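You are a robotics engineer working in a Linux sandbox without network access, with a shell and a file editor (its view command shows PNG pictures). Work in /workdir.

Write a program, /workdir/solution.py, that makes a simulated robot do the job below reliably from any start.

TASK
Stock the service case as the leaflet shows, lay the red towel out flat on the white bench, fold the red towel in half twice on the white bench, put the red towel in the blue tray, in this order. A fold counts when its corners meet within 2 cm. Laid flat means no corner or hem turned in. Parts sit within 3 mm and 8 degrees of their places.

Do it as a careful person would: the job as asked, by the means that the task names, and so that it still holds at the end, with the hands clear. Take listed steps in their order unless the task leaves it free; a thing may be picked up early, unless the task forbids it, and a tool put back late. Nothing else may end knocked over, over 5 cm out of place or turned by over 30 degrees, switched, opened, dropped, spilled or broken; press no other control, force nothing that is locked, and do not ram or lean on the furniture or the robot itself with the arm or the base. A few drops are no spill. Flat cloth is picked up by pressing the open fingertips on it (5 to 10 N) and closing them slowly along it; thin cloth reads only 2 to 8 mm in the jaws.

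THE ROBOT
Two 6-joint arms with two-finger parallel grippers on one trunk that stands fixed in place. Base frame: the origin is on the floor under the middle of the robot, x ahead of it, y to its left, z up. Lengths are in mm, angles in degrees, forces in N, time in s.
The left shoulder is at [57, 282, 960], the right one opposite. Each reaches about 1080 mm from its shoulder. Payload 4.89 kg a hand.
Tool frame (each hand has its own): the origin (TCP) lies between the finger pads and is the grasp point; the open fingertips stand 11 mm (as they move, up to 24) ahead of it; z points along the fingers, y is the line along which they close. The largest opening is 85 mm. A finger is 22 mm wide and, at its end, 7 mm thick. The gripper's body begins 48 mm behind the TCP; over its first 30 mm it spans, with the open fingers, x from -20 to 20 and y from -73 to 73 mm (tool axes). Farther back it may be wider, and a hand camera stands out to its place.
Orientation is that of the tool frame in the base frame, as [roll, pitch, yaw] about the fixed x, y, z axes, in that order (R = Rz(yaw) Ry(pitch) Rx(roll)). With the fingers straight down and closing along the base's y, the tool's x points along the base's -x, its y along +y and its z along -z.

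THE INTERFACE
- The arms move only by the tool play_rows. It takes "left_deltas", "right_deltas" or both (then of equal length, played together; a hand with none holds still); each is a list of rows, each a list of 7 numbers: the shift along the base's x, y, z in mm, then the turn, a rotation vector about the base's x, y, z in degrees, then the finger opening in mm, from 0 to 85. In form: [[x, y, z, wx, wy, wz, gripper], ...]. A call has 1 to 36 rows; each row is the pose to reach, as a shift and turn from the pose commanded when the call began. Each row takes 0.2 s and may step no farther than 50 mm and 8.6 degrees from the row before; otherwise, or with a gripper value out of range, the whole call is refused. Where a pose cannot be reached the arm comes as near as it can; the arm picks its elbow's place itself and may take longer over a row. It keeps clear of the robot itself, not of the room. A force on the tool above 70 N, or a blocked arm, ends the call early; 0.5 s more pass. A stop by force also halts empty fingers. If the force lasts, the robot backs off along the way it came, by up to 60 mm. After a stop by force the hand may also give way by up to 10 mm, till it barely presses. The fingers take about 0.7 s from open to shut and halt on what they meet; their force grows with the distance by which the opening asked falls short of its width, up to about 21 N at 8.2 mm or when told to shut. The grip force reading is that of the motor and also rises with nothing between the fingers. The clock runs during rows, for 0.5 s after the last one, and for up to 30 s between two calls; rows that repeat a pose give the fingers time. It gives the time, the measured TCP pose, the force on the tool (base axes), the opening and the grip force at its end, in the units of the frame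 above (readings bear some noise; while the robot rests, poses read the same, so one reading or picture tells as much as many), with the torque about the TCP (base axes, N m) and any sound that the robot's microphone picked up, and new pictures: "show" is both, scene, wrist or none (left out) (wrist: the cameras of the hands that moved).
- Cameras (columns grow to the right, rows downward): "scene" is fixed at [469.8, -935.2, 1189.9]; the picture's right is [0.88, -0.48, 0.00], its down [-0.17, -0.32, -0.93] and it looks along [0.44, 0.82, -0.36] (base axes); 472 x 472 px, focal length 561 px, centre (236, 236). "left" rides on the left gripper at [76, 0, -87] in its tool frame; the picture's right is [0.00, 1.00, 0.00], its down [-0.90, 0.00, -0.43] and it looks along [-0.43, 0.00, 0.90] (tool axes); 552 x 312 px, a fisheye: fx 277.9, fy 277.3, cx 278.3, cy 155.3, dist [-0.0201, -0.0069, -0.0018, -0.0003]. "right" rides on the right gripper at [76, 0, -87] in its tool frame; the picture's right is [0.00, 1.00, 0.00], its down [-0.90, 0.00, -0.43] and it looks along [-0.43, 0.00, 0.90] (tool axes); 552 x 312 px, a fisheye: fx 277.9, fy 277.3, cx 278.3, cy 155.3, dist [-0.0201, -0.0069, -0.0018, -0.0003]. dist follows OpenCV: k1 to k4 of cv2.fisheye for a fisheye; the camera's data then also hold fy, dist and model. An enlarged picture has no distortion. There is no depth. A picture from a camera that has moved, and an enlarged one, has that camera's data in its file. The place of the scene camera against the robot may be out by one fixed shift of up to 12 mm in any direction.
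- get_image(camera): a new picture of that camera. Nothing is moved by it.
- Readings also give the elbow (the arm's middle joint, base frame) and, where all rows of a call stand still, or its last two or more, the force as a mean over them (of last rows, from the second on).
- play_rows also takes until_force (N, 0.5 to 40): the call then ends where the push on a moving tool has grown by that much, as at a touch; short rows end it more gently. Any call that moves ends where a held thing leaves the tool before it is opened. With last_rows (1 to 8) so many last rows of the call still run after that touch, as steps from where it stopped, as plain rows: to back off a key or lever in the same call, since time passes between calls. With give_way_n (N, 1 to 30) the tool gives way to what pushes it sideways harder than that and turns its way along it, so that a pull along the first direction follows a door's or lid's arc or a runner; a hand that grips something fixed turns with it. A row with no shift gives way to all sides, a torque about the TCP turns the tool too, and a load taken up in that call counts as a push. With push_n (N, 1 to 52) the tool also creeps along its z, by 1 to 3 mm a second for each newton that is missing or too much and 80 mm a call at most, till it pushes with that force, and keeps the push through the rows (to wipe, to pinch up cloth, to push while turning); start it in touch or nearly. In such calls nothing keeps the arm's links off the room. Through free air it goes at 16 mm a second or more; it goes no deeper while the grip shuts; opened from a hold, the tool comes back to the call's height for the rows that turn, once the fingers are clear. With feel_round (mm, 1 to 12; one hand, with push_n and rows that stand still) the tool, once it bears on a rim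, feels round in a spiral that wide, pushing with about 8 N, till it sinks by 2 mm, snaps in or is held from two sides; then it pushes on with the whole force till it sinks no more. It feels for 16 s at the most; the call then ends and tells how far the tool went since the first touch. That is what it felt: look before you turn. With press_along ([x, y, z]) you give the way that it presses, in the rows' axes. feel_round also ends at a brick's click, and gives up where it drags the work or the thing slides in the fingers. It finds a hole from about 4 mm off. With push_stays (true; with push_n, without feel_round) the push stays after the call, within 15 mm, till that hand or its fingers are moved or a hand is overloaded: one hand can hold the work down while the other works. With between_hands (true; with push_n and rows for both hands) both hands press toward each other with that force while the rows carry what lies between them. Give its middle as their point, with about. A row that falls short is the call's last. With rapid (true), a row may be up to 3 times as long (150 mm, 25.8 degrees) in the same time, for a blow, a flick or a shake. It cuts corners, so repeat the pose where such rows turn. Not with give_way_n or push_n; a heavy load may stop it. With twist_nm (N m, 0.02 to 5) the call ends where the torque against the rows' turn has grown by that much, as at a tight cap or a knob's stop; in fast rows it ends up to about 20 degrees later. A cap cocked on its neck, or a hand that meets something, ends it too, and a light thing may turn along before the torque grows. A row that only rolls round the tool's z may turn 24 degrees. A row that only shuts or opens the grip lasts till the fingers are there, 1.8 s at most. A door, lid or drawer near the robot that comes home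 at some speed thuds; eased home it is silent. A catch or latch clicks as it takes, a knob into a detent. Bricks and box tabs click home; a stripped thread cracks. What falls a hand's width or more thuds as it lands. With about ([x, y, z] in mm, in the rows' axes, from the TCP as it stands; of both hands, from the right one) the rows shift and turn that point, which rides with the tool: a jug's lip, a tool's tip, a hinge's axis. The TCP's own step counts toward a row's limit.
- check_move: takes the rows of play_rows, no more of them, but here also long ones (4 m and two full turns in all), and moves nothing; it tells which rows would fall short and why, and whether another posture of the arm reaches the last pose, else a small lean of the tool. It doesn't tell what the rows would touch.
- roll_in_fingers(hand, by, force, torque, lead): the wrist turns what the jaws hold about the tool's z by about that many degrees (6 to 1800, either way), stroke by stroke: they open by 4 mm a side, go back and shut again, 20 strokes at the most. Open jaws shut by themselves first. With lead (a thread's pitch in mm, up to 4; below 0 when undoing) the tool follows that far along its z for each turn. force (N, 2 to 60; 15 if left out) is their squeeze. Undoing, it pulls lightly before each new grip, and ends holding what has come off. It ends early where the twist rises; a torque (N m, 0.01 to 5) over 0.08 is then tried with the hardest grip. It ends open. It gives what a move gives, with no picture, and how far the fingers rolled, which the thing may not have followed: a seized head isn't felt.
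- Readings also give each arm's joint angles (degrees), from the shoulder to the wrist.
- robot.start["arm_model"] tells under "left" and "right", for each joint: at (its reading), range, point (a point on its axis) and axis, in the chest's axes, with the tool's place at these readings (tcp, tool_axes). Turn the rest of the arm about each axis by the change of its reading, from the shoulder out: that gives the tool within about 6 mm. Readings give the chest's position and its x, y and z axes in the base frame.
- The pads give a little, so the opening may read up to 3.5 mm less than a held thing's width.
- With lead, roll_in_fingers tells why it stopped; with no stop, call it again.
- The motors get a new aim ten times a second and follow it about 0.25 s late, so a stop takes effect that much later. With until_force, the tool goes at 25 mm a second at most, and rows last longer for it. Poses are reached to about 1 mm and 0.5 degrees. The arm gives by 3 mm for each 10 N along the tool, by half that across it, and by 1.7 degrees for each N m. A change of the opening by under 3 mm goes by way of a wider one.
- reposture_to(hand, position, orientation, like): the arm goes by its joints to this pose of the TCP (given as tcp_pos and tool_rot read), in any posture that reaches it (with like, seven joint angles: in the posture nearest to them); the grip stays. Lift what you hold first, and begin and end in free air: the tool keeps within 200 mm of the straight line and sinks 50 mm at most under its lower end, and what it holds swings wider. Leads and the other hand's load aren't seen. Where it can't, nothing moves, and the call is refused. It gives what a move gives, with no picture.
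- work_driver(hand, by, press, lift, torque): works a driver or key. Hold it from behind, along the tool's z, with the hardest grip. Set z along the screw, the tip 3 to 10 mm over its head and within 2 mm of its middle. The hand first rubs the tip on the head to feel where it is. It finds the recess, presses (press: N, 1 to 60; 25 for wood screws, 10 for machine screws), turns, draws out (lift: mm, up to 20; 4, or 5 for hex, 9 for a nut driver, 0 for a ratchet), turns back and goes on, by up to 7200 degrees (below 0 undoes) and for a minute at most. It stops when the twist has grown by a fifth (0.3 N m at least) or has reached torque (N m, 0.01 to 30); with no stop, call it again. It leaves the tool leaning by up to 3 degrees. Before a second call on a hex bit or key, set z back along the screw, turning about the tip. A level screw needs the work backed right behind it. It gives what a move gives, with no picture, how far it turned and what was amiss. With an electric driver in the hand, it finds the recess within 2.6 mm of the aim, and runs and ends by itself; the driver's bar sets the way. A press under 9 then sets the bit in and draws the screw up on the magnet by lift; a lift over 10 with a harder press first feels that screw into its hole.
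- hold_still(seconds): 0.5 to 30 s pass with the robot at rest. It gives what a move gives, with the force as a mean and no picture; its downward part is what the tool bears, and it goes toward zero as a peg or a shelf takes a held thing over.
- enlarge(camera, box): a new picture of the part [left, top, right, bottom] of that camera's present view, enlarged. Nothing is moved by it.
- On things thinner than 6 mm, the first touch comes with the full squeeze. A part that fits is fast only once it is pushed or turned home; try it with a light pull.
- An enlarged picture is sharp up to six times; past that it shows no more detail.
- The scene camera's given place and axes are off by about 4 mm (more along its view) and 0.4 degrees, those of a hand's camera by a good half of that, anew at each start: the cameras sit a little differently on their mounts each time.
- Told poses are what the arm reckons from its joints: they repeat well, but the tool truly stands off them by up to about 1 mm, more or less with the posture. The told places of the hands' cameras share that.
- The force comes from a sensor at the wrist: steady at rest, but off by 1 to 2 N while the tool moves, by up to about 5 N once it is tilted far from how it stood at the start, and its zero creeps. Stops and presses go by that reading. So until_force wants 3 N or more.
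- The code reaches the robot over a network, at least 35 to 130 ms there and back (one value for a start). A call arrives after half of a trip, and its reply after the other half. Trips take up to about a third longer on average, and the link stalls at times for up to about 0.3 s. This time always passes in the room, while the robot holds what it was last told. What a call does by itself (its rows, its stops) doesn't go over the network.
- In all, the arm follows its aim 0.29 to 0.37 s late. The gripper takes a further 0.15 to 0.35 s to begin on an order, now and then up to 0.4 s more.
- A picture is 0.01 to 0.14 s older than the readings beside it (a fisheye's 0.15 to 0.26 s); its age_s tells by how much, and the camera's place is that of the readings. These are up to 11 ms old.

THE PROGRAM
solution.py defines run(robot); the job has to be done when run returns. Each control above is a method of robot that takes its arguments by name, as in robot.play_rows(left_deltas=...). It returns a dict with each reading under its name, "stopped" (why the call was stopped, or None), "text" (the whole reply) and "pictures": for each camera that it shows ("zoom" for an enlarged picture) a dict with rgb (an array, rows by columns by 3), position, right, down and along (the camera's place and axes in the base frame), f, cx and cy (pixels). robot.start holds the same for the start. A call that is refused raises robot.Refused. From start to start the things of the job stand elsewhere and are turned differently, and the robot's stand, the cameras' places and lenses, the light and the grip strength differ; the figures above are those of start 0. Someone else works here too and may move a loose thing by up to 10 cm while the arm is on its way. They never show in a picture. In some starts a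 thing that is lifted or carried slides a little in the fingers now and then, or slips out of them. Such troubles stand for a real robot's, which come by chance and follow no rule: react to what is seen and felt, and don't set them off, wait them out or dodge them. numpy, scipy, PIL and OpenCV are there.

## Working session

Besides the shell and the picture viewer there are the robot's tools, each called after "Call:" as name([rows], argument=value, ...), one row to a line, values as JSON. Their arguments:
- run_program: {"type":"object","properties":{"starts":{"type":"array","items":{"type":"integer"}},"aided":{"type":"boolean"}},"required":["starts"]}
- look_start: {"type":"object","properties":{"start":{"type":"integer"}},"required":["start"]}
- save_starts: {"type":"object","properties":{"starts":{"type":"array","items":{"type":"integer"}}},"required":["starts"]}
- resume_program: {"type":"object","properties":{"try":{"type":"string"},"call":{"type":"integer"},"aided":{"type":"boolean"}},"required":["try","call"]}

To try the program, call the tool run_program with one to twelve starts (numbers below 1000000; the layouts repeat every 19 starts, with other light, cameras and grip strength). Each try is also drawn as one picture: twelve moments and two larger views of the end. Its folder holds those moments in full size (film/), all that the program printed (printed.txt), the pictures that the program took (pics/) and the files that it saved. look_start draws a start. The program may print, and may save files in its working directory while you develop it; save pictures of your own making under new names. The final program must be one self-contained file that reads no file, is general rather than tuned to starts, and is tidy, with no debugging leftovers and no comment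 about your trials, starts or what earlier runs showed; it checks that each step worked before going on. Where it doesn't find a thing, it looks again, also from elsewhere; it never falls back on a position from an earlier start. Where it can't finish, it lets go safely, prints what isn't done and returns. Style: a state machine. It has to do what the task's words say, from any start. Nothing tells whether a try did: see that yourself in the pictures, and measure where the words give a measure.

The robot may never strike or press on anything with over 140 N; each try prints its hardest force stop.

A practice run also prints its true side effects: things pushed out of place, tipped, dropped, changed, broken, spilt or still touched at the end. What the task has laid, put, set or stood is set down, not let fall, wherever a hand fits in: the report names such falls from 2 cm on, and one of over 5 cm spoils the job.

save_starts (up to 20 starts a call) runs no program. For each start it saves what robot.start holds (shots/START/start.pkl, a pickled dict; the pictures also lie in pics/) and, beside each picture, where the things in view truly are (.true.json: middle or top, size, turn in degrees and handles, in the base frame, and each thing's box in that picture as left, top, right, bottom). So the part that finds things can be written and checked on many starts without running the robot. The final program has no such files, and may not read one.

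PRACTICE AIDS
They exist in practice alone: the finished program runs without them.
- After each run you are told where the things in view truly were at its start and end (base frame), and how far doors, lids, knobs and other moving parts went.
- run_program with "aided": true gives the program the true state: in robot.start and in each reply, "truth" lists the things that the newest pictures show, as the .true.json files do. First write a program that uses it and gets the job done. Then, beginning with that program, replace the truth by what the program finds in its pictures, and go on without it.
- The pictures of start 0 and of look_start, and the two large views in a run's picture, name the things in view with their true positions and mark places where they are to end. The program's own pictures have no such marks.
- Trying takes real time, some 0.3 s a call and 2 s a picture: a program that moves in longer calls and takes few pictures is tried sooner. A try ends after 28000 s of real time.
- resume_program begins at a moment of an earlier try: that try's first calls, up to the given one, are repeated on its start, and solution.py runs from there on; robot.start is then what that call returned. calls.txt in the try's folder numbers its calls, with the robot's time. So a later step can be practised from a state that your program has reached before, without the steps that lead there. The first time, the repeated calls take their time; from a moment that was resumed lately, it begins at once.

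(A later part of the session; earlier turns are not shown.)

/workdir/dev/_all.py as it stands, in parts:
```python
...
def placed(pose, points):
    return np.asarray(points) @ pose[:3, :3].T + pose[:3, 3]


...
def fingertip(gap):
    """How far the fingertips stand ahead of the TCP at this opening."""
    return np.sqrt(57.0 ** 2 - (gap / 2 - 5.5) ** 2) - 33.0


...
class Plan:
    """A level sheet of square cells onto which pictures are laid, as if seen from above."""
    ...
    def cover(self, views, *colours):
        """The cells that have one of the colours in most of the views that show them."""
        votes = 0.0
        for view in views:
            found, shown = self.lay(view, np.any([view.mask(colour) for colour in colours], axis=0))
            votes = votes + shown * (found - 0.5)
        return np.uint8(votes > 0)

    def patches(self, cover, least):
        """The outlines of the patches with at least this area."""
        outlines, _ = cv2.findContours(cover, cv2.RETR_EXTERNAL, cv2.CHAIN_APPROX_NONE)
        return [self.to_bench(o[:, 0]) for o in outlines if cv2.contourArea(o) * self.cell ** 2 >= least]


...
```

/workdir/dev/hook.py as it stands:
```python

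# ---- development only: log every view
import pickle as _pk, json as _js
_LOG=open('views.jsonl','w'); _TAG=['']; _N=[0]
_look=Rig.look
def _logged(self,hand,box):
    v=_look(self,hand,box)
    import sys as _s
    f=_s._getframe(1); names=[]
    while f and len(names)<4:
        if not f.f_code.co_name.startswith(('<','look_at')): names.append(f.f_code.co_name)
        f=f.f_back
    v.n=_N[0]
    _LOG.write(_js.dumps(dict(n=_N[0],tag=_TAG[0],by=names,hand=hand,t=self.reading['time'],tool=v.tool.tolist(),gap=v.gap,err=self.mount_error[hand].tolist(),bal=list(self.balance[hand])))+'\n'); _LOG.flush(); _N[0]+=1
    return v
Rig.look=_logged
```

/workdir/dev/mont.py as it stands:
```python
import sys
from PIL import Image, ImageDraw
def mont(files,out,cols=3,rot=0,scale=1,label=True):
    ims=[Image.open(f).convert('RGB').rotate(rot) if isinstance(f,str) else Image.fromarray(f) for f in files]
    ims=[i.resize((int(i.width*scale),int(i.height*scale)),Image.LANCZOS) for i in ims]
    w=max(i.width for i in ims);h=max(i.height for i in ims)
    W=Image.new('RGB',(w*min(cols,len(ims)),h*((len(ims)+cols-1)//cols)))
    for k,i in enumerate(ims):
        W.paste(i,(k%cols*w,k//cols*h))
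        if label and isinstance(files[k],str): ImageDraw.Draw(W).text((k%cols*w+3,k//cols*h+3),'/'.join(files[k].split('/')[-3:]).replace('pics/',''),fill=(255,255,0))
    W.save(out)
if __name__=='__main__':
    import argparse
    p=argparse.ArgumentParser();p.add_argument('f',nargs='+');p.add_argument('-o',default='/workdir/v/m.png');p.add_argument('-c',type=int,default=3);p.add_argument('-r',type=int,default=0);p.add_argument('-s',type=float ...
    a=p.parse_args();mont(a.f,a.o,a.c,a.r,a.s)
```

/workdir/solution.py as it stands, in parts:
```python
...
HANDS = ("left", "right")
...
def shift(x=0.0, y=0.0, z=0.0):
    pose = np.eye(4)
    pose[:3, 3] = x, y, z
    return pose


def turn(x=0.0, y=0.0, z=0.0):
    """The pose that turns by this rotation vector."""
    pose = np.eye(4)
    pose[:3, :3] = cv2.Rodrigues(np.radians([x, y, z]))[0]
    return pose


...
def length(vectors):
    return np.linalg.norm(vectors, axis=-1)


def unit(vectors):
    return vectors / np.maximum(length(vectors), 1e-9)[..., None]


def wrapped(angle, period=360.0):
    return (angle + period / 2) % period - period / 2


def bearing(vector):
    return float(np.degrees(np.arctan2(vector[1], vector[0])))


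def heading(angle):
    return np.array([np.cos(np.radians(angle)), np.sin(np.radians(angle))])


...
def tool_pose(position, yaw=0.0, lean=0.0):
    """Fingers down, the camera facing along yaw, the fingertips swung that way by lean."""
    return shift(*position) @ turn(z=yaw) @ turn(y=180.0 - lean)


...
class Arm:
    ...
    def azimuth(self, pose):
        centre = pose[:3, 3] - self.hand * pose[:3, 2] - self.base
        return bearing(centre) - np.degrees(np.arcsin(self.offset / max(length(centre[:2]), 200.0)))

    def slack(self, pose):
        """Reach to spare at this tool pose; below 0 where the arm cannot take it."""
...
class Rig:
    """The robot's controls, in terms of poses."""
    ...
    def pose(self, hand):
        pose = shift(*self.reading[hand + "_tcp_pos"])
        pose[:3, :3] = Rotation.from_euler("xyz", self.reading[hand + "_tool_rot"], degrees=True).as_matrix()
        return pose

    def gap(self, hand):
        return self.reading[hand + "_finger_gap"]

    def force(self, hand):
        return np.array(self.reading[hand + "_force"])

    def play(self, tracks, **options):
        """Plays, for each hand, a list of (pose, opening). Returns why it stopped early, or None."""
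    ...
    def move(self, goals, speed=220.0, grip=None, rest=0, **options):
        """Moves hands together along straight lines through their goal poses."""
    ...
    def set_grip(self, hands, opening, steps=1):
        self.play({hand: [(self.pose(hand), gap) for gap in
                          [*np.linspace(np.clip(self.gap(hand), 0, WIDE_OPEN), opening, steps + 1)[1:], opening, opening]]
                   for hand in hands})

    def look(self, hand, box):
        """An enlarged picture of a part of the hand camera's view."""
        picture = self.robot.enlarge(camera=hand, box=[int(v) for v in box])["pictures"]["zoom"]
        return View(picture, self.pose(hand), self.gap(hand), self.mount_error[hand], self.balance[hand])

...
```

View /workdir/v/m.png

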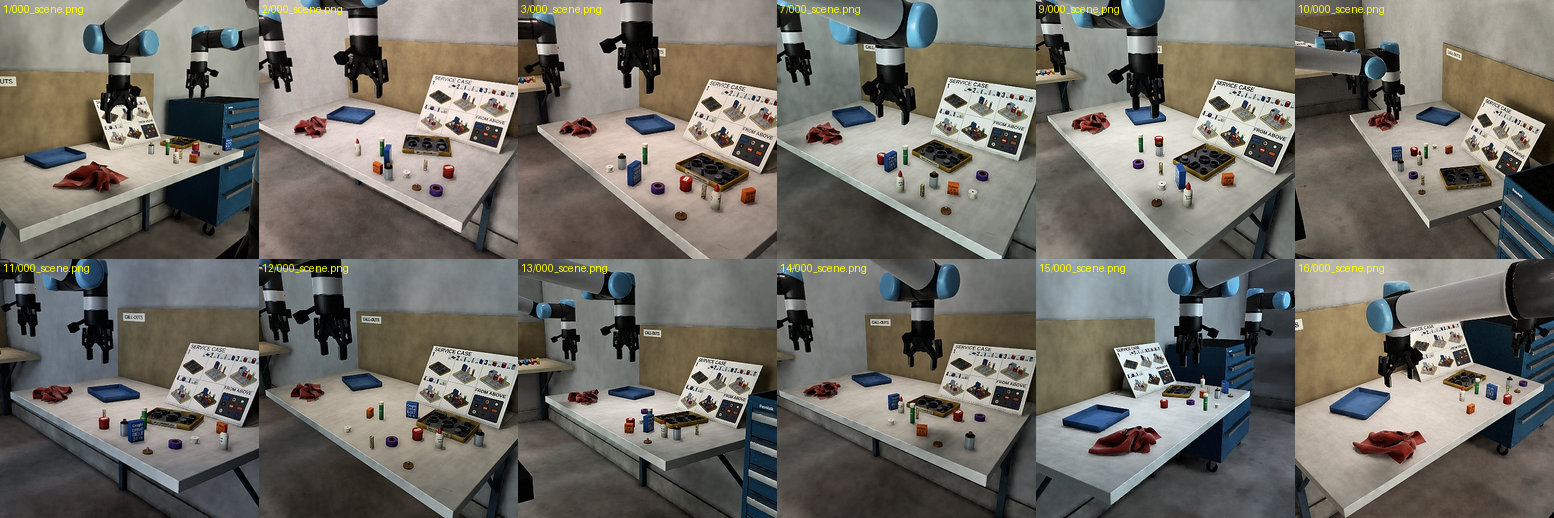

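```bash
cd /workdir && cat > dev/cloth0.py <<'E'

# ---- cloth experiment helpers
import time as _t
class X:
    def __init__(s,robot):
        s.r=robot
        if 'arm_model' not in robot.start or len(robot.start.get('pictures',{}))<3:
            s0=_pk.load(open('/workdir/shots/1/start.pkl','rb')) if False else None
        s.rig=Rig(robot)
    def tw(s,rep=None):
        rep=rep or s.r.get_image(camera='scene')
        for t in rep.get('truth',[]):
            if t['name']=='red towel': return t
    def snap(s,tag,box=(20,130,330,440)):
        t=s.tw(s.r.enlarge(camera='scene',box=list(box))); g=s.rig
        print(tag,g.reading['time'],t and np.int_(t['own_corners']).tolist(),t and t['lies_open'],[(np.int_(g.pose(h)[:3,3]).tolist(),g.gap(h)) for h in HANDS])
        return t
    def pick_yaw(s,h,p,yaw,lean0=0):
        arm=s.rig.arm[h]; az=arm.azimuth(tool_pose((*p,760))); yaw=az+wrapped(yaw-az,180)
        for lean in range(lean0,50,2):
            P=shift(*p,740)@turn(*(-lean*np.append(heading(az+90),0)))@tool_pose((0,0,24),yaw)
            if arm.slack(P)>3: break
        return shift(z=12*np.sin(np.radians(lean)))@P
    def pinch(s,jobs,op=30,push=7,steps=8):
        g=s.rig; P={h:s.pick_yaw(h,*j) for h,j in jobs.items()}
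        g.move({h:[shift(z=90)@p,shift(z=25)@p] for h,p in P.items()},grip=op)
        g.move({h:shift(z=2)@p for h,p in P.items()},speed=50)
        for h in P:
            q=g.pose(h); g.play({h:[(q,o) for o in [op]*4+list(np.linspace(op,0,steps+1)[1:])+[0,0]]},push_n=push)
        g.move({h:shift(z=6)@g.pose(h) for h in P})
    def top(s,c,h='left'):
        g=s.rig; g.move({h:tool_pose((c[0]+0,c[1],1080),0,-10)},grip=85,rest=2); _TAG[0]='top'
        return g.look(h,[118,0,438,260])
E
cat > dev/e1.py <<'E'
def run(robot):
    x=X(robot); g=x.rig; t=x.snap('start')
    v=x.top(t['centre']); P=Plan(t['centre'],220,742,1.0); o=max(P.patches(P.cover([v],'red'),5000),key=len)
    A=np.array(t['own_corners'][1][:2]); Q=o[length(o-A).argmax()]
    def inward(p):
        n=o[abs(length(o-p)-25)<2]; return unit(n.mean(0)-p)
    a,q=inward(A),inward(Q); print(A,a,Q,q)
    x.pinch({'left':(Q+22*q,bearing(q)),'right':(A+22*a,bearing(a))}); x.snap('pinched')
    L,R=g.pose('left'),g.pose('right'); d=length((L-R)[:2,3])
    def both(cx,cy,z,d,lean=0): return {'left':tool_pose((cx,cy+d/2,z),yl),'right':tool_pose((cx,cy-d/2,z),yr)}
    yl=-90 if np.dot(-L[:2,0],q)>0 else 90; yr=90 if np.dot(-R[:2,0],a)>0 else -90
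    g.move({'left':shift(z=150)@L,'right':shift(z=150)@R},speed=120)
    g.move(both(750,130,1050,d),speed=120,rest=3); x.snap('lifted')
    print(g.move(both(750,130,1050,430),speed=25,until_force=3)); x.snap('taut'); d=length((g.pose('left')-g.pose('right'))[:2,3]); print(d,g.force('left'),g.force('right'))
    d-=12
    g.move(both(860,130,1010,d),speed=100,rest=2); x.snap('back')
    g.move(both(800,130,900,d),speed=80); x.snap('touch')
    g.move(both(660,130,785,d),speed=80,rest=2); x.snap('laid')
    g.move(both(650,130,768,d),speed=50); g.set_grip(HANDS,35,3); g.move(both(650,130,900,d))
    g.move({'right':tool_pose((650,-200,1000))}); x.top((760,130)); x.snap('end')
E
cat > dev/mk.sh <<'E'
#!/bin/sh
cd /workdir; cat src/*.py dev/hook.py "$@" > solution.py; python3 -c "import ast;ast.parse(open('solution.py').read())"
E
chmod +x dev/mk.sh; dev/mk.sh dev/cloth0.py dev/e1.py
```

```text
(no output)
```

Call:
run_program(starts=[1], aided=true)

```text
start 1: the program ran to its end; ended at 55 s after 27 calls; force stops 0; side effects: none; picture: runs/007_start1/film.png
truly, at the start (base frame, mm): service case middle [914.0, -401.0, 756.0], turned 98.0 degrees; belt carton middle [660.0, -487.0, 775.0], turned -102.0 degrees; rod oil bottle middle [696.0, -93.0, 778.0], turned 159.0 degrees; swab tube middle [813.0, -169.0, 781.0], turned -68.0 degrees; spare feed motor middle [883.0, -123.0, 769.0], turned -146.0 degrees; grease pot middle [774.0, -358.0, 758.0], turned -99.0 degrees; fuse carton middle [648.0, -161.0, 760.0], turned 15.0 degrees; flanged idler middle [754.0, -468.0, 749.0], turned -153.0 degrees; idler spring middle [725.0, -166.0, 761.0], turned 46.0 degrees; small tape roll middle [713.0, -272.0, 749.0], turned 177.0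 degrees; red towel middle [751.0, 323.0, 760.0], its own corners [[713.0, 338.0, 741.0], [693.0, 201.0, 742.0], [776.0, 234.0, 776.0], [816.0, 439.0, 741.0]], 34% lying open; white bench top [945.0, 50.0, 740.0], turned -90.0 degrees; blue tray top [1107.0, 302.0, 744.0], turned -85.0 degrees; spring stand middle [655.0, -375.0, 749.0], turned 0.0 degrees
truly, at the end (base frame, mm): service case middle [914.0, -401.0, 756.0], turned 98.0 degrees; belt carton middle [660.0, -487.0, 775.0], turned -102.0 degrees; rod oil bottle middle [658.0, -111.0, 753.0], turned 108.0 degrees; swab tube middle [813.0, -169.0, 781.0], turned -68.0 degrees; spare feed motor middle [883.0, -123.0, 769.0], turned -146.0 degrees; grease pot middle [774.0, -358.0, 758.0], turned -99.0 degrees; fuse carton middle [648.0, -161.0, 760.0], turned 15.0 degrees; flanged idler middle [754.0, -468.0, 749.0], turned -153.0 degrees; idler spring middle [725.0, -166.0, 761.0], turned 46.0 degrees; small tape roll middle [713.0, -272.0, 749.0], turned 177.0 degrees; red towel middle [767.0, 306.0, 752.0], its own corners [[797.0, 336.0, 743.0], [696.0, 187.0, 741.0], [781.0, 343.0, 741.0], [636.0, 371.0, 741.0]], 29% lying open; white bench top [945.0, 50.0, 740.0], turned -90.0 degrees; blue tray top [1107.0, 302.0, 744.0], turned -85.0 degrees; spring stand middle [655.0, -375.0, 749.0], turned 0.0 degrees
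start 0.0 [[713, 338, 741], [693, 201, 742], [776, 234, 776], [816, 439, 741]] 0.34 [([658, 276, 987], 85.3), ([663, -188, 1049], 85.3)]
[693. 201.] [0.62033761 0.78433491] [810. 463.] [-0.38235179 -0.92401683]
pinched 22.8 [[713, 339, 741], [693, 191, 741], [772, 229, 768], [818, 443, 741]] 0.34 [([801, 441, 767], 1.5), ([706, 218, 766], 0.0)]
lifted 28.6 [[742, 257, 763], [694, 187, 741], [794, 258, 741], [745, 282, 995]] 0.14 [([750, 251, 1049], 1.3), ([749, 7, 1049], 0.0)]
None
taut 33.3 [[746, 335, 762], [695, 187, 741], [754, 317, 741], [741, 376, 996]] 0.21 [([749, 345, 1050], 1.3), ([749, -84, 1050], 0.0)]
429.60004655493236 [ 0.1  0.  -0.1] [-0.2  0.5  0.1]
back 35.8 [[796, 330, 743], [696, 187, 741], [782, 342, 741], [853, 370, 958]] 0.25 [([860, 338, 1009], 1.3), ([860, -79, 1009], 0.0)]
touch 38.2 [[797, 337, 743], [696, 187, 741], [781, 343, 741], [787, 370, 848]] 0.26 [([799, 339, 900], 1.3), ([799, -78, 900], 0.0)]
laid 41.9 [[797, 336, 743], [696, 187, 741], [781, 343, 741], [655, 373, 744]] 0.28 [([660, 338, 784], 1.3), ([660, -79, 784], 0.0)]
end 55.1 [[797, 336, 743], [696, 187, 741], [781, 343, 741], [636, 371, 741]] 0.29 [([760, 129, 1080], 85.3), ([650, -200, 999], 34.9)]
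```

```bash
cd /workdir && cut -c1-150 runs/007_start1/calls.txt | head -14; python3 dev/mont.py $(ls runs/007_start1/pics/*zoom.png | sed -n '2,5p') -c 4 -s 0.75
```

```text
1 0.1 s enlarge
2 2.1 s play_rows
3 2.2 s enlarge
4 5.6 s play_rows
5 7.0 s play_rows
6 15.9 s play_rows
7 21.9 s play_rows
8 22.8 s play_rows
9 22.9 s enlarge
10 25.1 s play_rows
11 28.6 s play_rows
12 28.7 s enlarge
13 33.3 s play_rows
14 33.4 s enlarge
```

View /workdir/v/m.png

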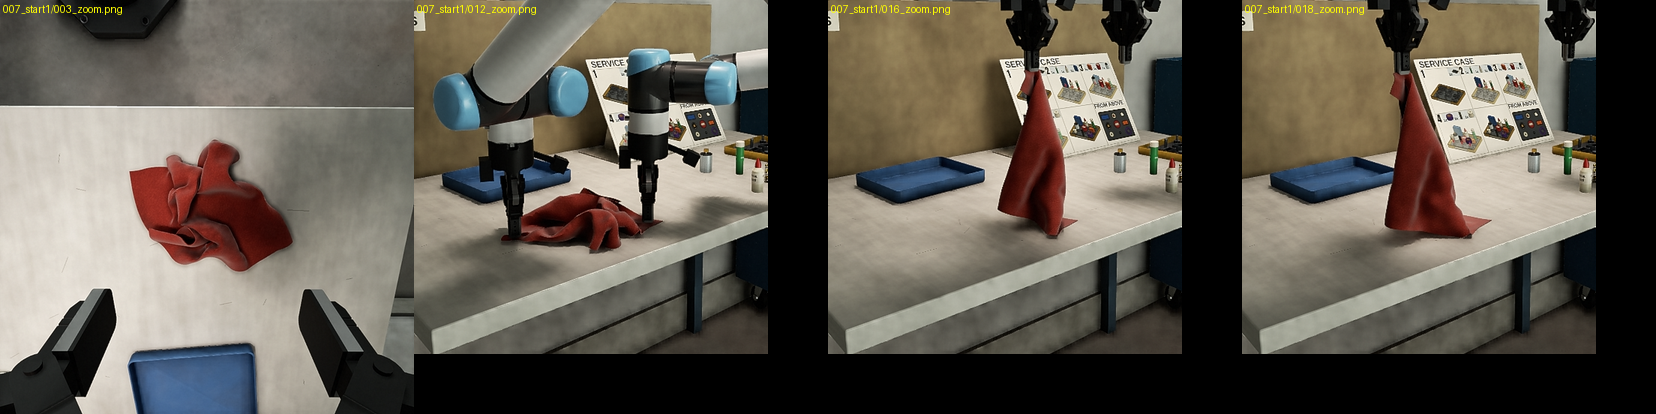

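```bash
cd /workdir && cat > dev/e2.py <<'E'
def run(robot):
    x=X(robot); g=x.rig; H='left'; a=np.array([.62,.784])
    for op,ins,rot,push,steps in [(30,22,0,7,8),(30,30,0,7,4),(40,30,0,7,4),(40,22,90,7,4),(30,28,90,7,4),(50,38,0,7,4),(40,12,90,7,4),(30,22,0,10,1)]:
        A=np.array(x.tw()['own_corners'][1][:2]); t0=g.reading['time']
        x.pinch({H:(A+ins*a,bearing(a)+rot)},op,push,steps); gap=g.gap(H)
        g.look(H,[198,130,358,290]); A1=x.tw(robot.enlarge(camera='scene',box=[160,265,240,345]))['own_corners'][1]
        g.move({H:shift(z=-4)@g.pose(H)}); g.set_grip([H],op); g.move({H:shift(z=40)@g.pose(H)})
        print(op,ins,rot,push,steps,'gap',gap,'t',round(g.reading['time']-t0),A,A1,x.tw()['own_corners'][1])
E
dev/mk.sh dev/cloth0.py dev/e2.py
```

```text
(no output)
```

Call:
run_program(starts=[1], aided=true)

```text
start 1: the program ran to its end; ended at 142 s after 88 calls; force stops 0; side effects: none; picture: runs/008_start1/film.png
truly, at the start (base frame, mm): service case middle [914.0, -401.0, 756.0], turned 98.0 degrees; belt carton middle [660.0, -487.0, 775.0], turned -102.0 degrees; rod oil bottle middle [696.0, -93.0, 778.0], turned 159.0 degrees; swab tube middle [813.0, -169.0, 781.0], turned -68.0 degrees; spare feed motor middle [883.0, -123.0, 769.0], turned -146.0 degrees; grease pot middle [774.0, -358.0, 758.0], turned -99.0 degrees; fuse carton middle [648.0, -161.0, 760.0], turned 15.0 degrees; flanged idler middle [754.0, -468.0, 749.0], turned -153.0 degrees; idler spring middle [725.0, -166.0, 761.0], turned 46.0 degrees; small tape roll middle [713.0, -272.0, 749.0], turned 177.0 degrees; red towel middle [751.0, 323.0, 760.0], its own corners [[713.0, 338.0, 741.0], [693.0, 201.0, 742.0], [776.0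, 234.0, 776.0], [816.0, 439.0, 741.0]], 34% lying open; white bench top [945.0, 50.0, 740.0], turned -90.0 degrees; blue tray top [1107.0, 302.0, 744.0], turned -85.0 degrees; spring stand middle [655.0, -375.0, 749.0], turned 0.0 degrees
truly, at the end (base frame, mm): service case middle [914.0, -401.0, 756.0], turned 98.0 degrees; belt carton middle [660.0, -487.0, 775.0], turned -102.0 degrees; rod oil bottle middle [696.0, -93.0, 778.0], turned 159.0 degrees; swab tube middle [813.0, -169.0, 781.0], turned -68.0 degrees; spare feed motor middle [883.0, -123.0, 769.0], turned -146.0 degrees; grease pot middle [774.0, -358.0, 758.0], turned -99.0 degrees; fuse carton middle [648.0, -161.0, 760.0], turned 15.0 degrees; flanged idler middle [754.0, -468.0, 749.0], turned -153.0 degrees; idler spring middle [725.0, -166.0, 761.0], turned 46.0 degrees; small tape roll middle [713.0, -272.0, 749.0], turned 177.0 degrees; red towel middle [745.0, 312.0, 756.0], its own corners [[711.0, 339.0, 741.0], [680.0, 162.0, 741.0], [776.0, 207.0, 752.0], [816.0, 440.0, 741.0]], 42% lying open; white bench top [945.0, 50.0, 740.0], turned -90.0 degrees; blue tray top [1107.0, 302.0, 744.0], turned -85.0 degrees; spring stand middle [655.0, -375.0, 749.0], turned 0.0 degrees; blue tray middle [1107.0, 302.0, 755.0], turned -85.0 degrees
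30 22 0 7 8 gap 0.0 t 18 [693. 201.] [693.0, 192.0, 741.0] [688.0, 195.0, 741.0]
30 30 0 7 4 gap 0.0 t 17 [688. 195.] [694.0, 185.0, 742.0] [689.0, 190.0, 742.0]
40 30 0 7 4 gap 2.4 t 17 [689. 190.] [690.0, 190.0, 754.0] [687.0, 180.0, 747.0]
40 22 90 7 4 gap 2.8 t 19 [687. 180.] [697.0, 195.0, 741.0] [684.0, 179.0, 741.0]
30 28 90 7 4 gap 2.4 t 17 [684. 179.] [684.0, 188.0, 743.0] [680.0, 176.0, 744.0]
50 38 0 7 4 gap 3.6 t 20 [680. 176.] [701.0, 202.0, 768.0] [683.0, 169.0, 747.0]
40 12 90 7 4 gap 2.4 t 19 [683. 169.] [682.0, 184.0, 750.0] [685.0, 181.0, 741.0]
30 22 0 10 1 gap 0.0 t 14 [685. 181.] [679.0, 168.0, 741.0] [680.0, 162.0, 741.0]
```

```bash
cd /workdir && python3 dev/mont.py $(ls runs/008_start1/pics/*zoom.png | sed -n '1~2p') -c 4 -s 0.7
```

```text
(no output)
```

View /workdir/v/m.png

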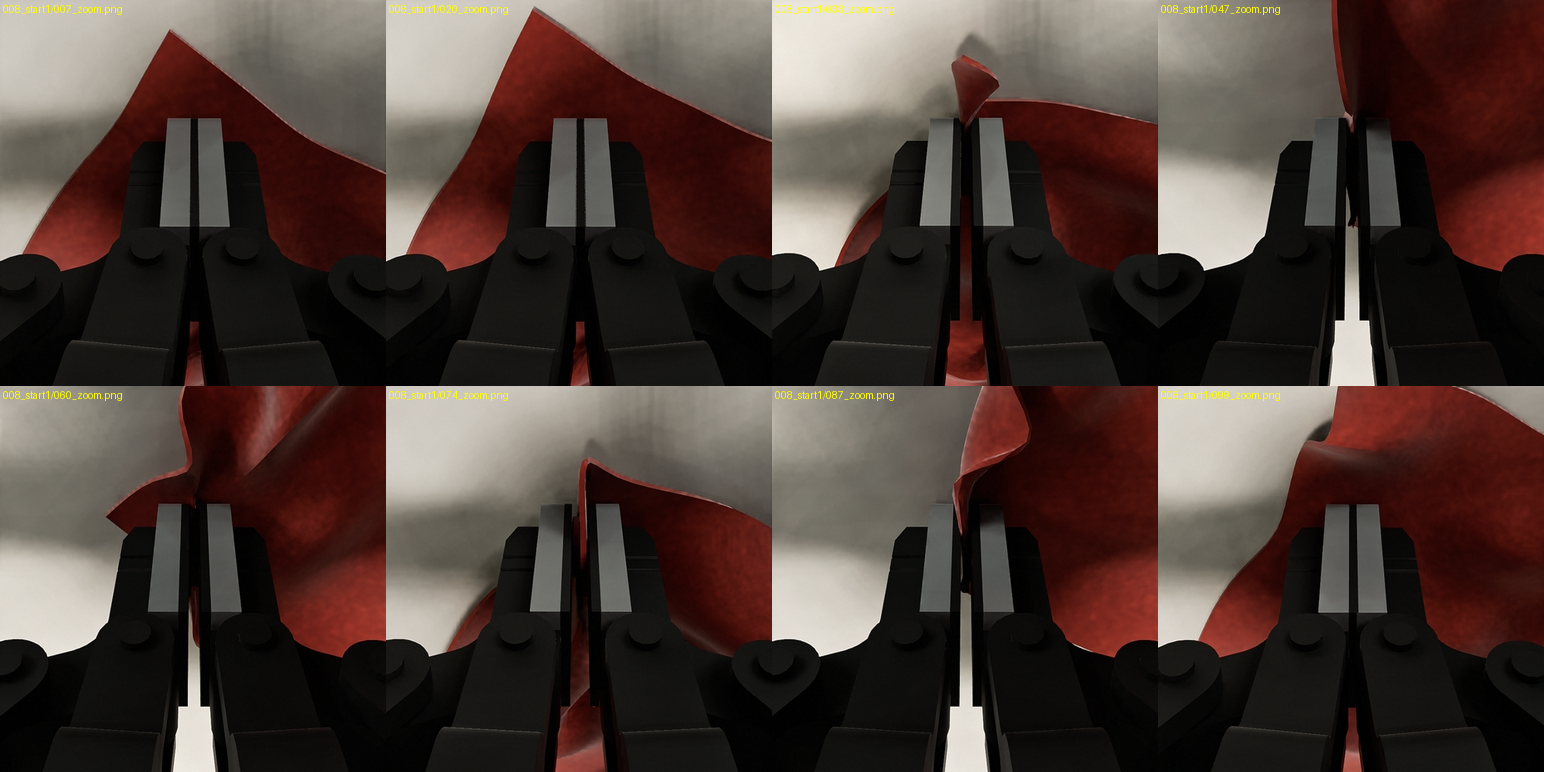

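```bash
cd /workdir && cat > dev/cloth0.py <<'E'

# ---- cloth experiment helpers
class X:
    def __init__(s,robot):
        s.r=robot; st=dict(robot.start)
        if 'arm_model' not in st: print('keys',list(st))
        s.rig=Rig(robot); s.side={}
    def tw(s,rep=None):
        rep=rep or s.r.get_image(camera='scene')
        for t in rep.get('truth',[]):
            if t['name']=='red towel': return t
    def snap(s,tag,box=(40,120,360,440)):
        t=s.tw(s.r.enlarge(camera='scene',box=list(box))); g=s.rig
        print(tag,g.reading['time'],t and str(np.int_(t['own_corners']).tolist()).replace(' ',''),t and t['lies_open'],[g.gap(h) for h in HANDS])
        return t
    def pose(s,h,p,inward,tilt=np.eye(4),side=None):
        arm=s.rig.arm[h]; az=arm.azimuth(tool_pose(p)); side=side or s.side[h]
        for lean in range(0,50,2):
            P=shift(*p)@turn(*(-lean*np.append(heading(az+90),0)))@tilt@tool_pose((0,0,24),inward-90*side)
            if arm.slack(P)>3: break
        return P
    def pinch(s,jobs,op=44,push=7,steps=4,ins=18,tilt=np.eye(4),sides=None):
        g=s.rig; P={}
        for h,(c,inward,later) in jobs.items():
            p=np.append(c+ins*heading(inward),740); az=g.arm[h].azimuth(tool_pose(p)); mid=inward+wrapped(later-inward)/2
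            s.side[h]=sides[h] if sides else 1 if abs(wrapped(mid-90-az))<90 else -1
            q=s.pose(h,p,inward,tilt); low=placed(q,[(a,b,fingertip(op)) for a in(-11,11) for b in(-op/2-7,op/2+7)])[:,2].min()
            P[h]=shift(z=742-low)@q
        g.move({h:[shift(z=90)@p,shift(z=25)@p] for h,p in P.items()},grip=op)
        g.move(P,speed=50)
        for h in P:
            q=g.pose(h); g.play({h:[(q,o) for o in [op]*4+list(np.linspace(op,0,steps+1)[1:])+[0,0]]},push_n=push)
        g.move({h:shift(z=6)@g.pose(h) for h in P})
    def tip(s,h): return placed(s.rig.pose(h),(0,0,24))
    def top(s,c,h='left'):
        g=s.rig; g.move({h:tool_pose((c[0]+10,c[1],1080),0,15)},grip=85,rest=2); _TAG[0]='top'
        return g.look(h,[128,0,428,250])
    def outline(s,c):
        v=s.top(c); P=Plan(c,260,742,1.0); return max(P.patches(P.cover([v],'red'),5000),key=len)
def inward(o,p):
    n=o[abs(length(o-p)-25)<2]; return bearing(n.mean(0)-p)
E
cat > dev/e1.py <<'E'
def run(robot):
    x=X(robot); g=x.rig; t=x.snap('start'); o=x.outline(t['centre']); CY=200
    A=np.array(t['own_corners'][1][:2]); Q=o[length(o-A).argmax()]
    x.pinch({'left':(Q,inward(o,Q),-90),'right':(A,inward(o,A),90)}); x.snap('pinched')
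    L,R=g.pose('left'),g.pose('right'); d=length((L-R)[:2,3])
    def both(cx,z,d): return {'left':x.pose('left',(cx,CY+d/2,740+z),-90),'right':x.pose('right',(cx,CY-d/2,740+z),90)}
    g.move({'left':shift(z=150)@L,'right':shift(z=150)@R},speed=120)
    g.move(both(750,330,d),speed=120,rest=3); x.snap('lifted')
    print(g.move(both(750,330,430),speed=25,until_force=3)); x.snap('taut'); d=length(x.tip('left')-x.tip('right')); print(d,g.force('left'),g.force('right'))
    d-=15
    g.move(both(880,260,d),speed=100,rest=2); x.snap('back')
    g.move(both(800,140,d),speed=80); x.snap('touch')
    g.move(both(660,15,d),speed=80,rest=2); x.snap('laid')
    g.move(both(650,3,d),speed=50); g.set_grip(HANDS,44,2); g.move(both(650,150,d))
    g.move({'right':tool_pose((650,-200,1000))}); x.top((760,CY)); x.snap('end')
E
dev/mk.sh dev/cloth0.py dev/e1.py
```

```text
(no output)
```

Call:
run_program(starts=[1], aided=true)

```text
start 1: the program ran to its end; ended at 54 s after 27 calls; force stops 0; side effects: none; picture: runs/009_start1/film.png
truly, at the start (base frame, mm): service case middle [914.0, -401.0, 756.0], turned 98.0 degrees; belt carton middle [660.0, -487.0, 775.0], turned -102.0 degrees; rod oil bottle middle [696.0, -93.0, 778.0], turned 159.0 degrees; swab tube middle [813.0, -169.0, 781.0], turned -68.0 degrees; spare feed motor middle [883.0, -123.0, 769.0], turned -146.0 degrees; grease pot middle [774.0, -358.0, 758.0], turned -99.0 degrees; fuse carton middle [648.0, -161.0, 760.0], turned 15.0 degrees; flanged idler middle [754.0, -468.0, 749.0], turned -153.0 degrees; idler spring middle [725.0, -166.0, 761.0], turned 46.0 degrees; small tape roll middle [713.0, -272.0, 749.0], turned 177.0 degrees; red towel middle [751.0, 323.0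, 760.0], its own corners [[713.0, 338.0, 741.0], [693.0, 201.0, 742.0], [776.0, 234.0, 776.0], [816.0, 439.0, 741.0]], 34% lying open; white bench top [945.0, 50.0, 740.0], turned -90.0 degrees; blue tray top [1107.0, 302.0, 744.0], turned -85.0 degrees; spring stand middle [655.0, -375.0, 749.0], turned 0.0 degrees
truly, at the end (base frame, mm): service case middle [914.0, -401.0, 756.0], turned 98.0 degrees; belt carton middle [660.0, -487.0, 775.0], turned -102.0 degrees; rod oil bottle middle [696.0, -93.0, 778.0], turned 159.0 degrees; swab tube middle [813.0, -169.0, 781.0], turned -68.0 degrees; spare feed motor middle [883.0, -123.0, 769.0], turned -146.0 degrees; grease pot middle [774.0, -358.0, 758.0], turned -99.0 degrees; fuse carton middle [648.0, -161.0, 760.0], turned 15.0 degrees; flanged idler middle [754.0, -468.0, 749.0], turned -153.0 degrees; idler spring middle [725.0, -166.0, 761.0], turned 46.0 degrees; small tape roll middle [713.0, -272.0, 749.0], turned 177.0 degrees; red towel middle [688.0, 217.0, 744.0], its own corners [[801.0, 255.0, 745.0], [637.0, -4.0, 741.0], [853.0, 182.0, 741.0], [653.0, 401.0, 744.0]], 55% lying open; white bench top [945.0, 50.0, 740.0], turned -90.0 degrees; blue tray top [1107.0, 302.0, 744.0], turned -85.0 degrees; spring stand middle [655.0, -375.0, 749.0], turned 0.0 degrees
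start 0.0 [[713,338,741],[693,201,742],[776,234,776],[816,439,741]] 0.34 [85.3, 85.3]
pinched 25.1 [[713,339,741],[704,215,746],[807,220,758],[810,446,755]] 0.36 [3.6, 2.4]
lifted 30.7 [[720,260,833],[750,73,1075],[875,189,863],[756,326,1082]] 0.35 [3.6, 2.4]
stopped in row 18 (right hand): the force on the tool changed by as much as was asked; the commanded pose now lies on the row's line, as far along as the tool got
taut 35.1 [[730,254,880],[751,-6,1074],[781,189,904],[756,404,1081]] 0.37 [3.6, 2.8]
409.89184627506614 [ 0.1 -2.   0. ] [0.1 1.9 0.1]
back 38.0 [[852,261,795],[879,1,1003],[931,186,825],[886,397,1011]] 0.34 [3.6, 2.4]
touch 40.6 [[811,260,747],[801,2,884],[866,189,743],[807,397,891]] 0.44 [3.6, 2.4]
laid 44.3 [[809,258,744],[661,2,758],[863,184,741],[666,398,766]] 0.54 [3.6, 2.4]
end 53.8 [[801,255,745],[637,-4,741],[853,182,741],[653,401,744]] 0.55 [84.8, 44.4]
```

```bash
cd /workdir && python3 dev/mont.py $(ls runs/009_start1/pics/*zoom.png | sed -n '3,$p') -c 4 -s 0.7
```

```text
(no output)
```

View /workdir/v/m.png

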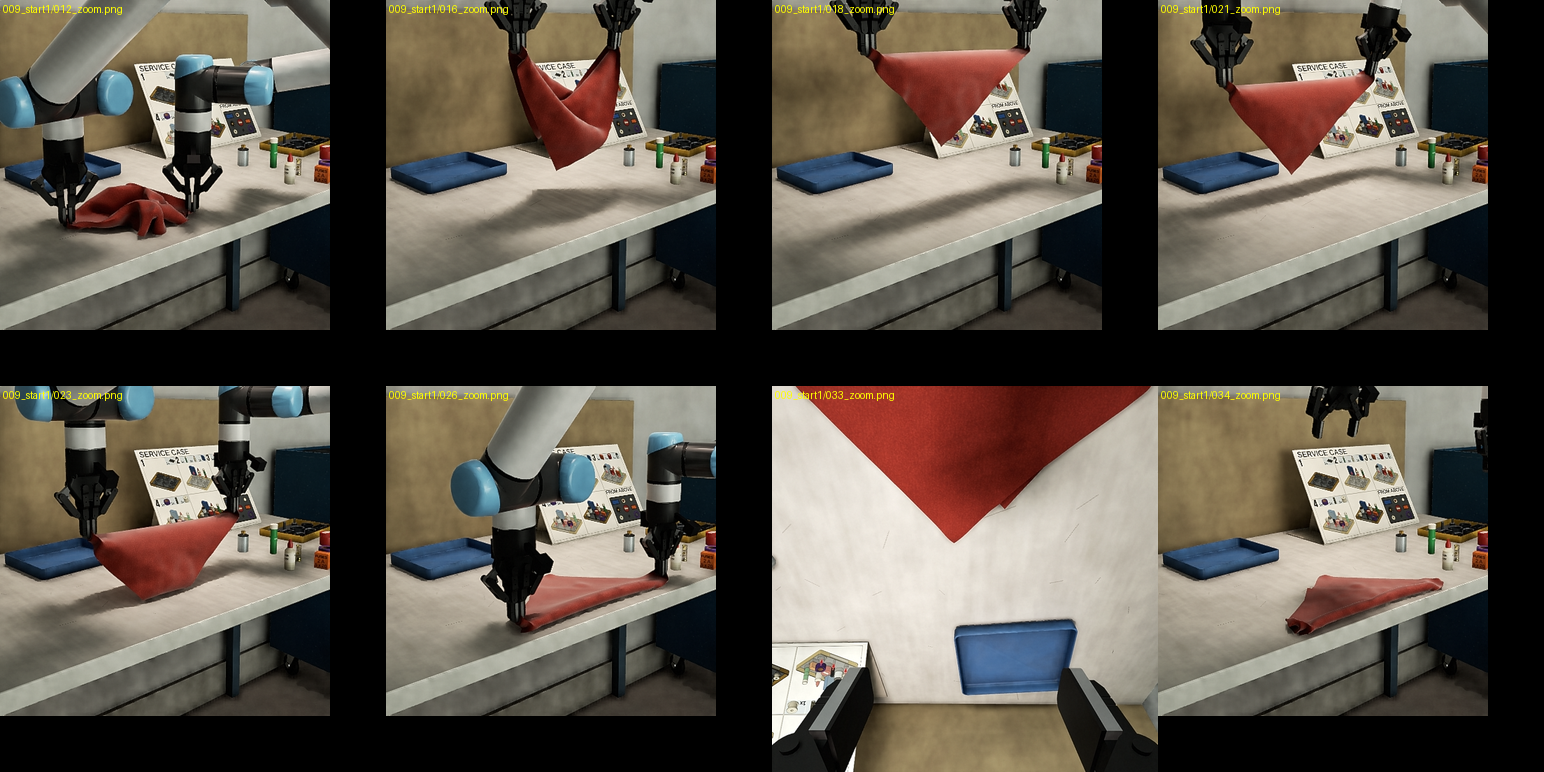

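```bash
cd /workdir && cat > dev/e1.py <<'E'
def flatten(x):
    g=x.rig; t=x.tw(); o=x.outline(t['centre']); CY=190
    A=np.array(t['own_corners'][1][:2]); Q=o[length(o-A).argmax()]
    x.pinch({'left':(Q,inward(o,Q),-90),'right':(A,inward(o,A),135)})
    L,R=g.pose('left'),g.pose('right'); d=length((L-R)[:2,3])
    def both(cx,z,d,a=90): return {'left':x.pose('left',(cx,CY+d/2,740+z),-a),'right':x.pose('right',(cx,CY-d/2,740+z),a)}
    g.move({'left':shift(z=150)@L,'right':shift(z=150)@R},speed=120)
    g.move(both(750,330,330),speed=120)
    g.move(both(750,330,430),speed=25,until_force=3); d=length(x.tip('left')-x.tip('right'))-15
    g.move(both(860,230,d),speed=100,rest=2)
    g.move(both(660,15,d),speed=80)
    g.move(both(650,3,d),speed=50); g.set_grip(['left'],44,2); g.move({'left':shift(z=150)@g.pose('left')})
    o=x.outline((760,CY)); D=o[o[:,0].argmax()]
    x.pinch({'left':(D,inward(o,D),-135)}); x.snap('pinched')
    L,R=g.pose('left'),g.pose('right')
    g.move({'left':shift(z=150)@L,'right':shift(z=150)@R},speed=120); CY=140
    g.move(both(700,350,230,135),speed=120,rest=2); x.snap('lifted')
    g.move(both(700,350,330,135),speed=25,until_force=3); d=length(x.tip('left')-x.tip('right'))-10; print(d); x.snap('taut')
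    g.move(both(560,330,d,135),speed=100,rest=2)
    g.move(both(570,220,d,135),speed=100,rest=2); x.snap('front')
    g.move(both(750,120,d,135),speed=80); x.snap('drag')
    g.move(both(890,20,d,135),speed=80); x.snap('laid')
    g.move(both(910,3,d,135),speed=50); g.set_grip(HANDS,44,2); g.move({h:shift(z=120)@g.pose(h) for h in HANDS})
    g.move({'right':tool_pose((650,-200,1000))}); o=x.outline((760,CY)); x.snap('end')
    return o
def run(robot):
    flatten(X(robot))
E
sed -i 's/tool_pose((c\[0\]+10,c\[1\],1080),0,15)/tool_pose((c[0]+10,c[1],1150),0,-8)/; s/\[128,0,428,250\]/[148,0,408,230]/' dev/cloth0.py
dev/mk.sh dev/cloth0.py dev/e1.py
```

```text
(no output)
```

Call:
run_program(starts=[1], aided=true)

```text
start 1: the program ran to its end; ended at 94 s after 42 calls; force stops 0; side effects: none; picture: runs/010_start1/film.png
truly, at the start (base frame, mm): service case middle [914.0, -401.0, 756.0], turned 98.0 degrees; belt carton middle [660.0, -487.0, 775.0], turned -102.0 degrees; rod oil bottle middle [696.0, -93.0, 778.0], turned 159.0 degrees; swab tube middle [813.0, -169.0, 781.0], turned -68.0 degrees; spare feed motor middle [883.0, -123.0, 769.0], turned -146.0 degrees; grease pot middle [774.0, -358.0, 758.0], turned -99.0 degrees; fuse carton middle [648.0, -161.0, 760.0], turned 15.0 degrees; flanged idler middle [754.0, -468.0, 749.0], turned -153.0 degrees; idler spring middle [725.0, -166.0, 761.0], turned 46.0 degrees; small tape roll middle [713.0, -272.0, 749.0], turned 177.0 degrees; red towel middle [751.0, 323.0, 760.0], its own corners [[713.0, 338.0, 741.0], [693.0, 201.0, 742.0], [776.0, 234.0, 776.0], [816.0, 439.0, 741.0]], 34% lying open; white bench top [945.0, 50.0, 740.0], turned -90.0 degrees; blue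 tray top [1107.0, 302.0, 744.0], turned -85.0 degrees; spring stand middle [655.0, -375.0, 749.0], turned 0.0 degrees
truly, at the end (base frame, mm): service case middle [914.0, -401.0, 756.0], turned 98.0 degrees; belt carton middle [660.0, -487.0, 775.0], turned -102.0 degrees; rod oil bottle middle [696.0, -93.0, 778.0], turned 159.0 degrees; swab tube middle [813.0, -169.0, 781.0], turned -68.0 degrees; spare feed motor middle [883.0, -123.0, 769.0], turned -146.0 degrees; grease pot middle [774.0, -358.0, 758.0], turned -99.0 degrees; fuse carton middle [648.0, -161.0, 760.0], turned 15.0 degrees; flanged idler middle [754.0, -468.0, 749.0], turned -153.0 degrees; idler spring middle [725.0, -166.0, 761.0], turned 46.0 degrees; small tape roll middle [713.0, -272.0, 749.0], turned 177.0 degrees; red towel middle [760.0, 141.0, 741.0], its own corners [[583.0, -6.0, 737.0], [915.0, 19.0, 741.0], [935.0, 280.0, 741.0], [585.0, 291.0, 735.0]], 97% lying open; white bench top [945.0, 50.0, 740.0], turned -90.0 degrees; blue tray top [1107.0, 302.0, 744.0], turned -85.0 degrees; spring stand middle [655.0, -375.0, 749.0], turned 0.0 degrees
pinched 63.0 [[794,220,741],[652,-1,742],[836,162,764],[663,376,741]] 0.57 [2.8, 2.8]
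lifted 68.6 [[671,-15,774],[702,26,1089],[698,257,1113],[715,270,774]] 0.15 [2.0, 2.8]
239.781716684621
taut 70.2 [[694,-13,774],[702,17,1089],[698,267,1113],[711,274,773]] 0.12 [2.0, 2.8]
front 75.4 [[558,-16,644],[573,22,959],[568,262,982],[587,271,643]] 0.13 [2.0, 2.8]
drag 78.8 [[606,-5,608],[752,22,859],[748,263,884],[624,280,618]] 0.49 [2.0, 2.8]
laid 82.2 [[585,-5,712],[892,22,759],[887,262,783],[597,291,711]] 0.89 [2.0, 2.8]
end 93.3 [[583,-6,737],[915,19,741],[935,280,741],[585,291,735]] 0.97 [85.3, 44.0]
```

```bash
cd /workdir && python3 dev/mont.py $(ls runs/010_start1/pics/*zoom.png | sed -n '2p;4,$p') -c 4 -s 0.7
```

```text
(no output)
```

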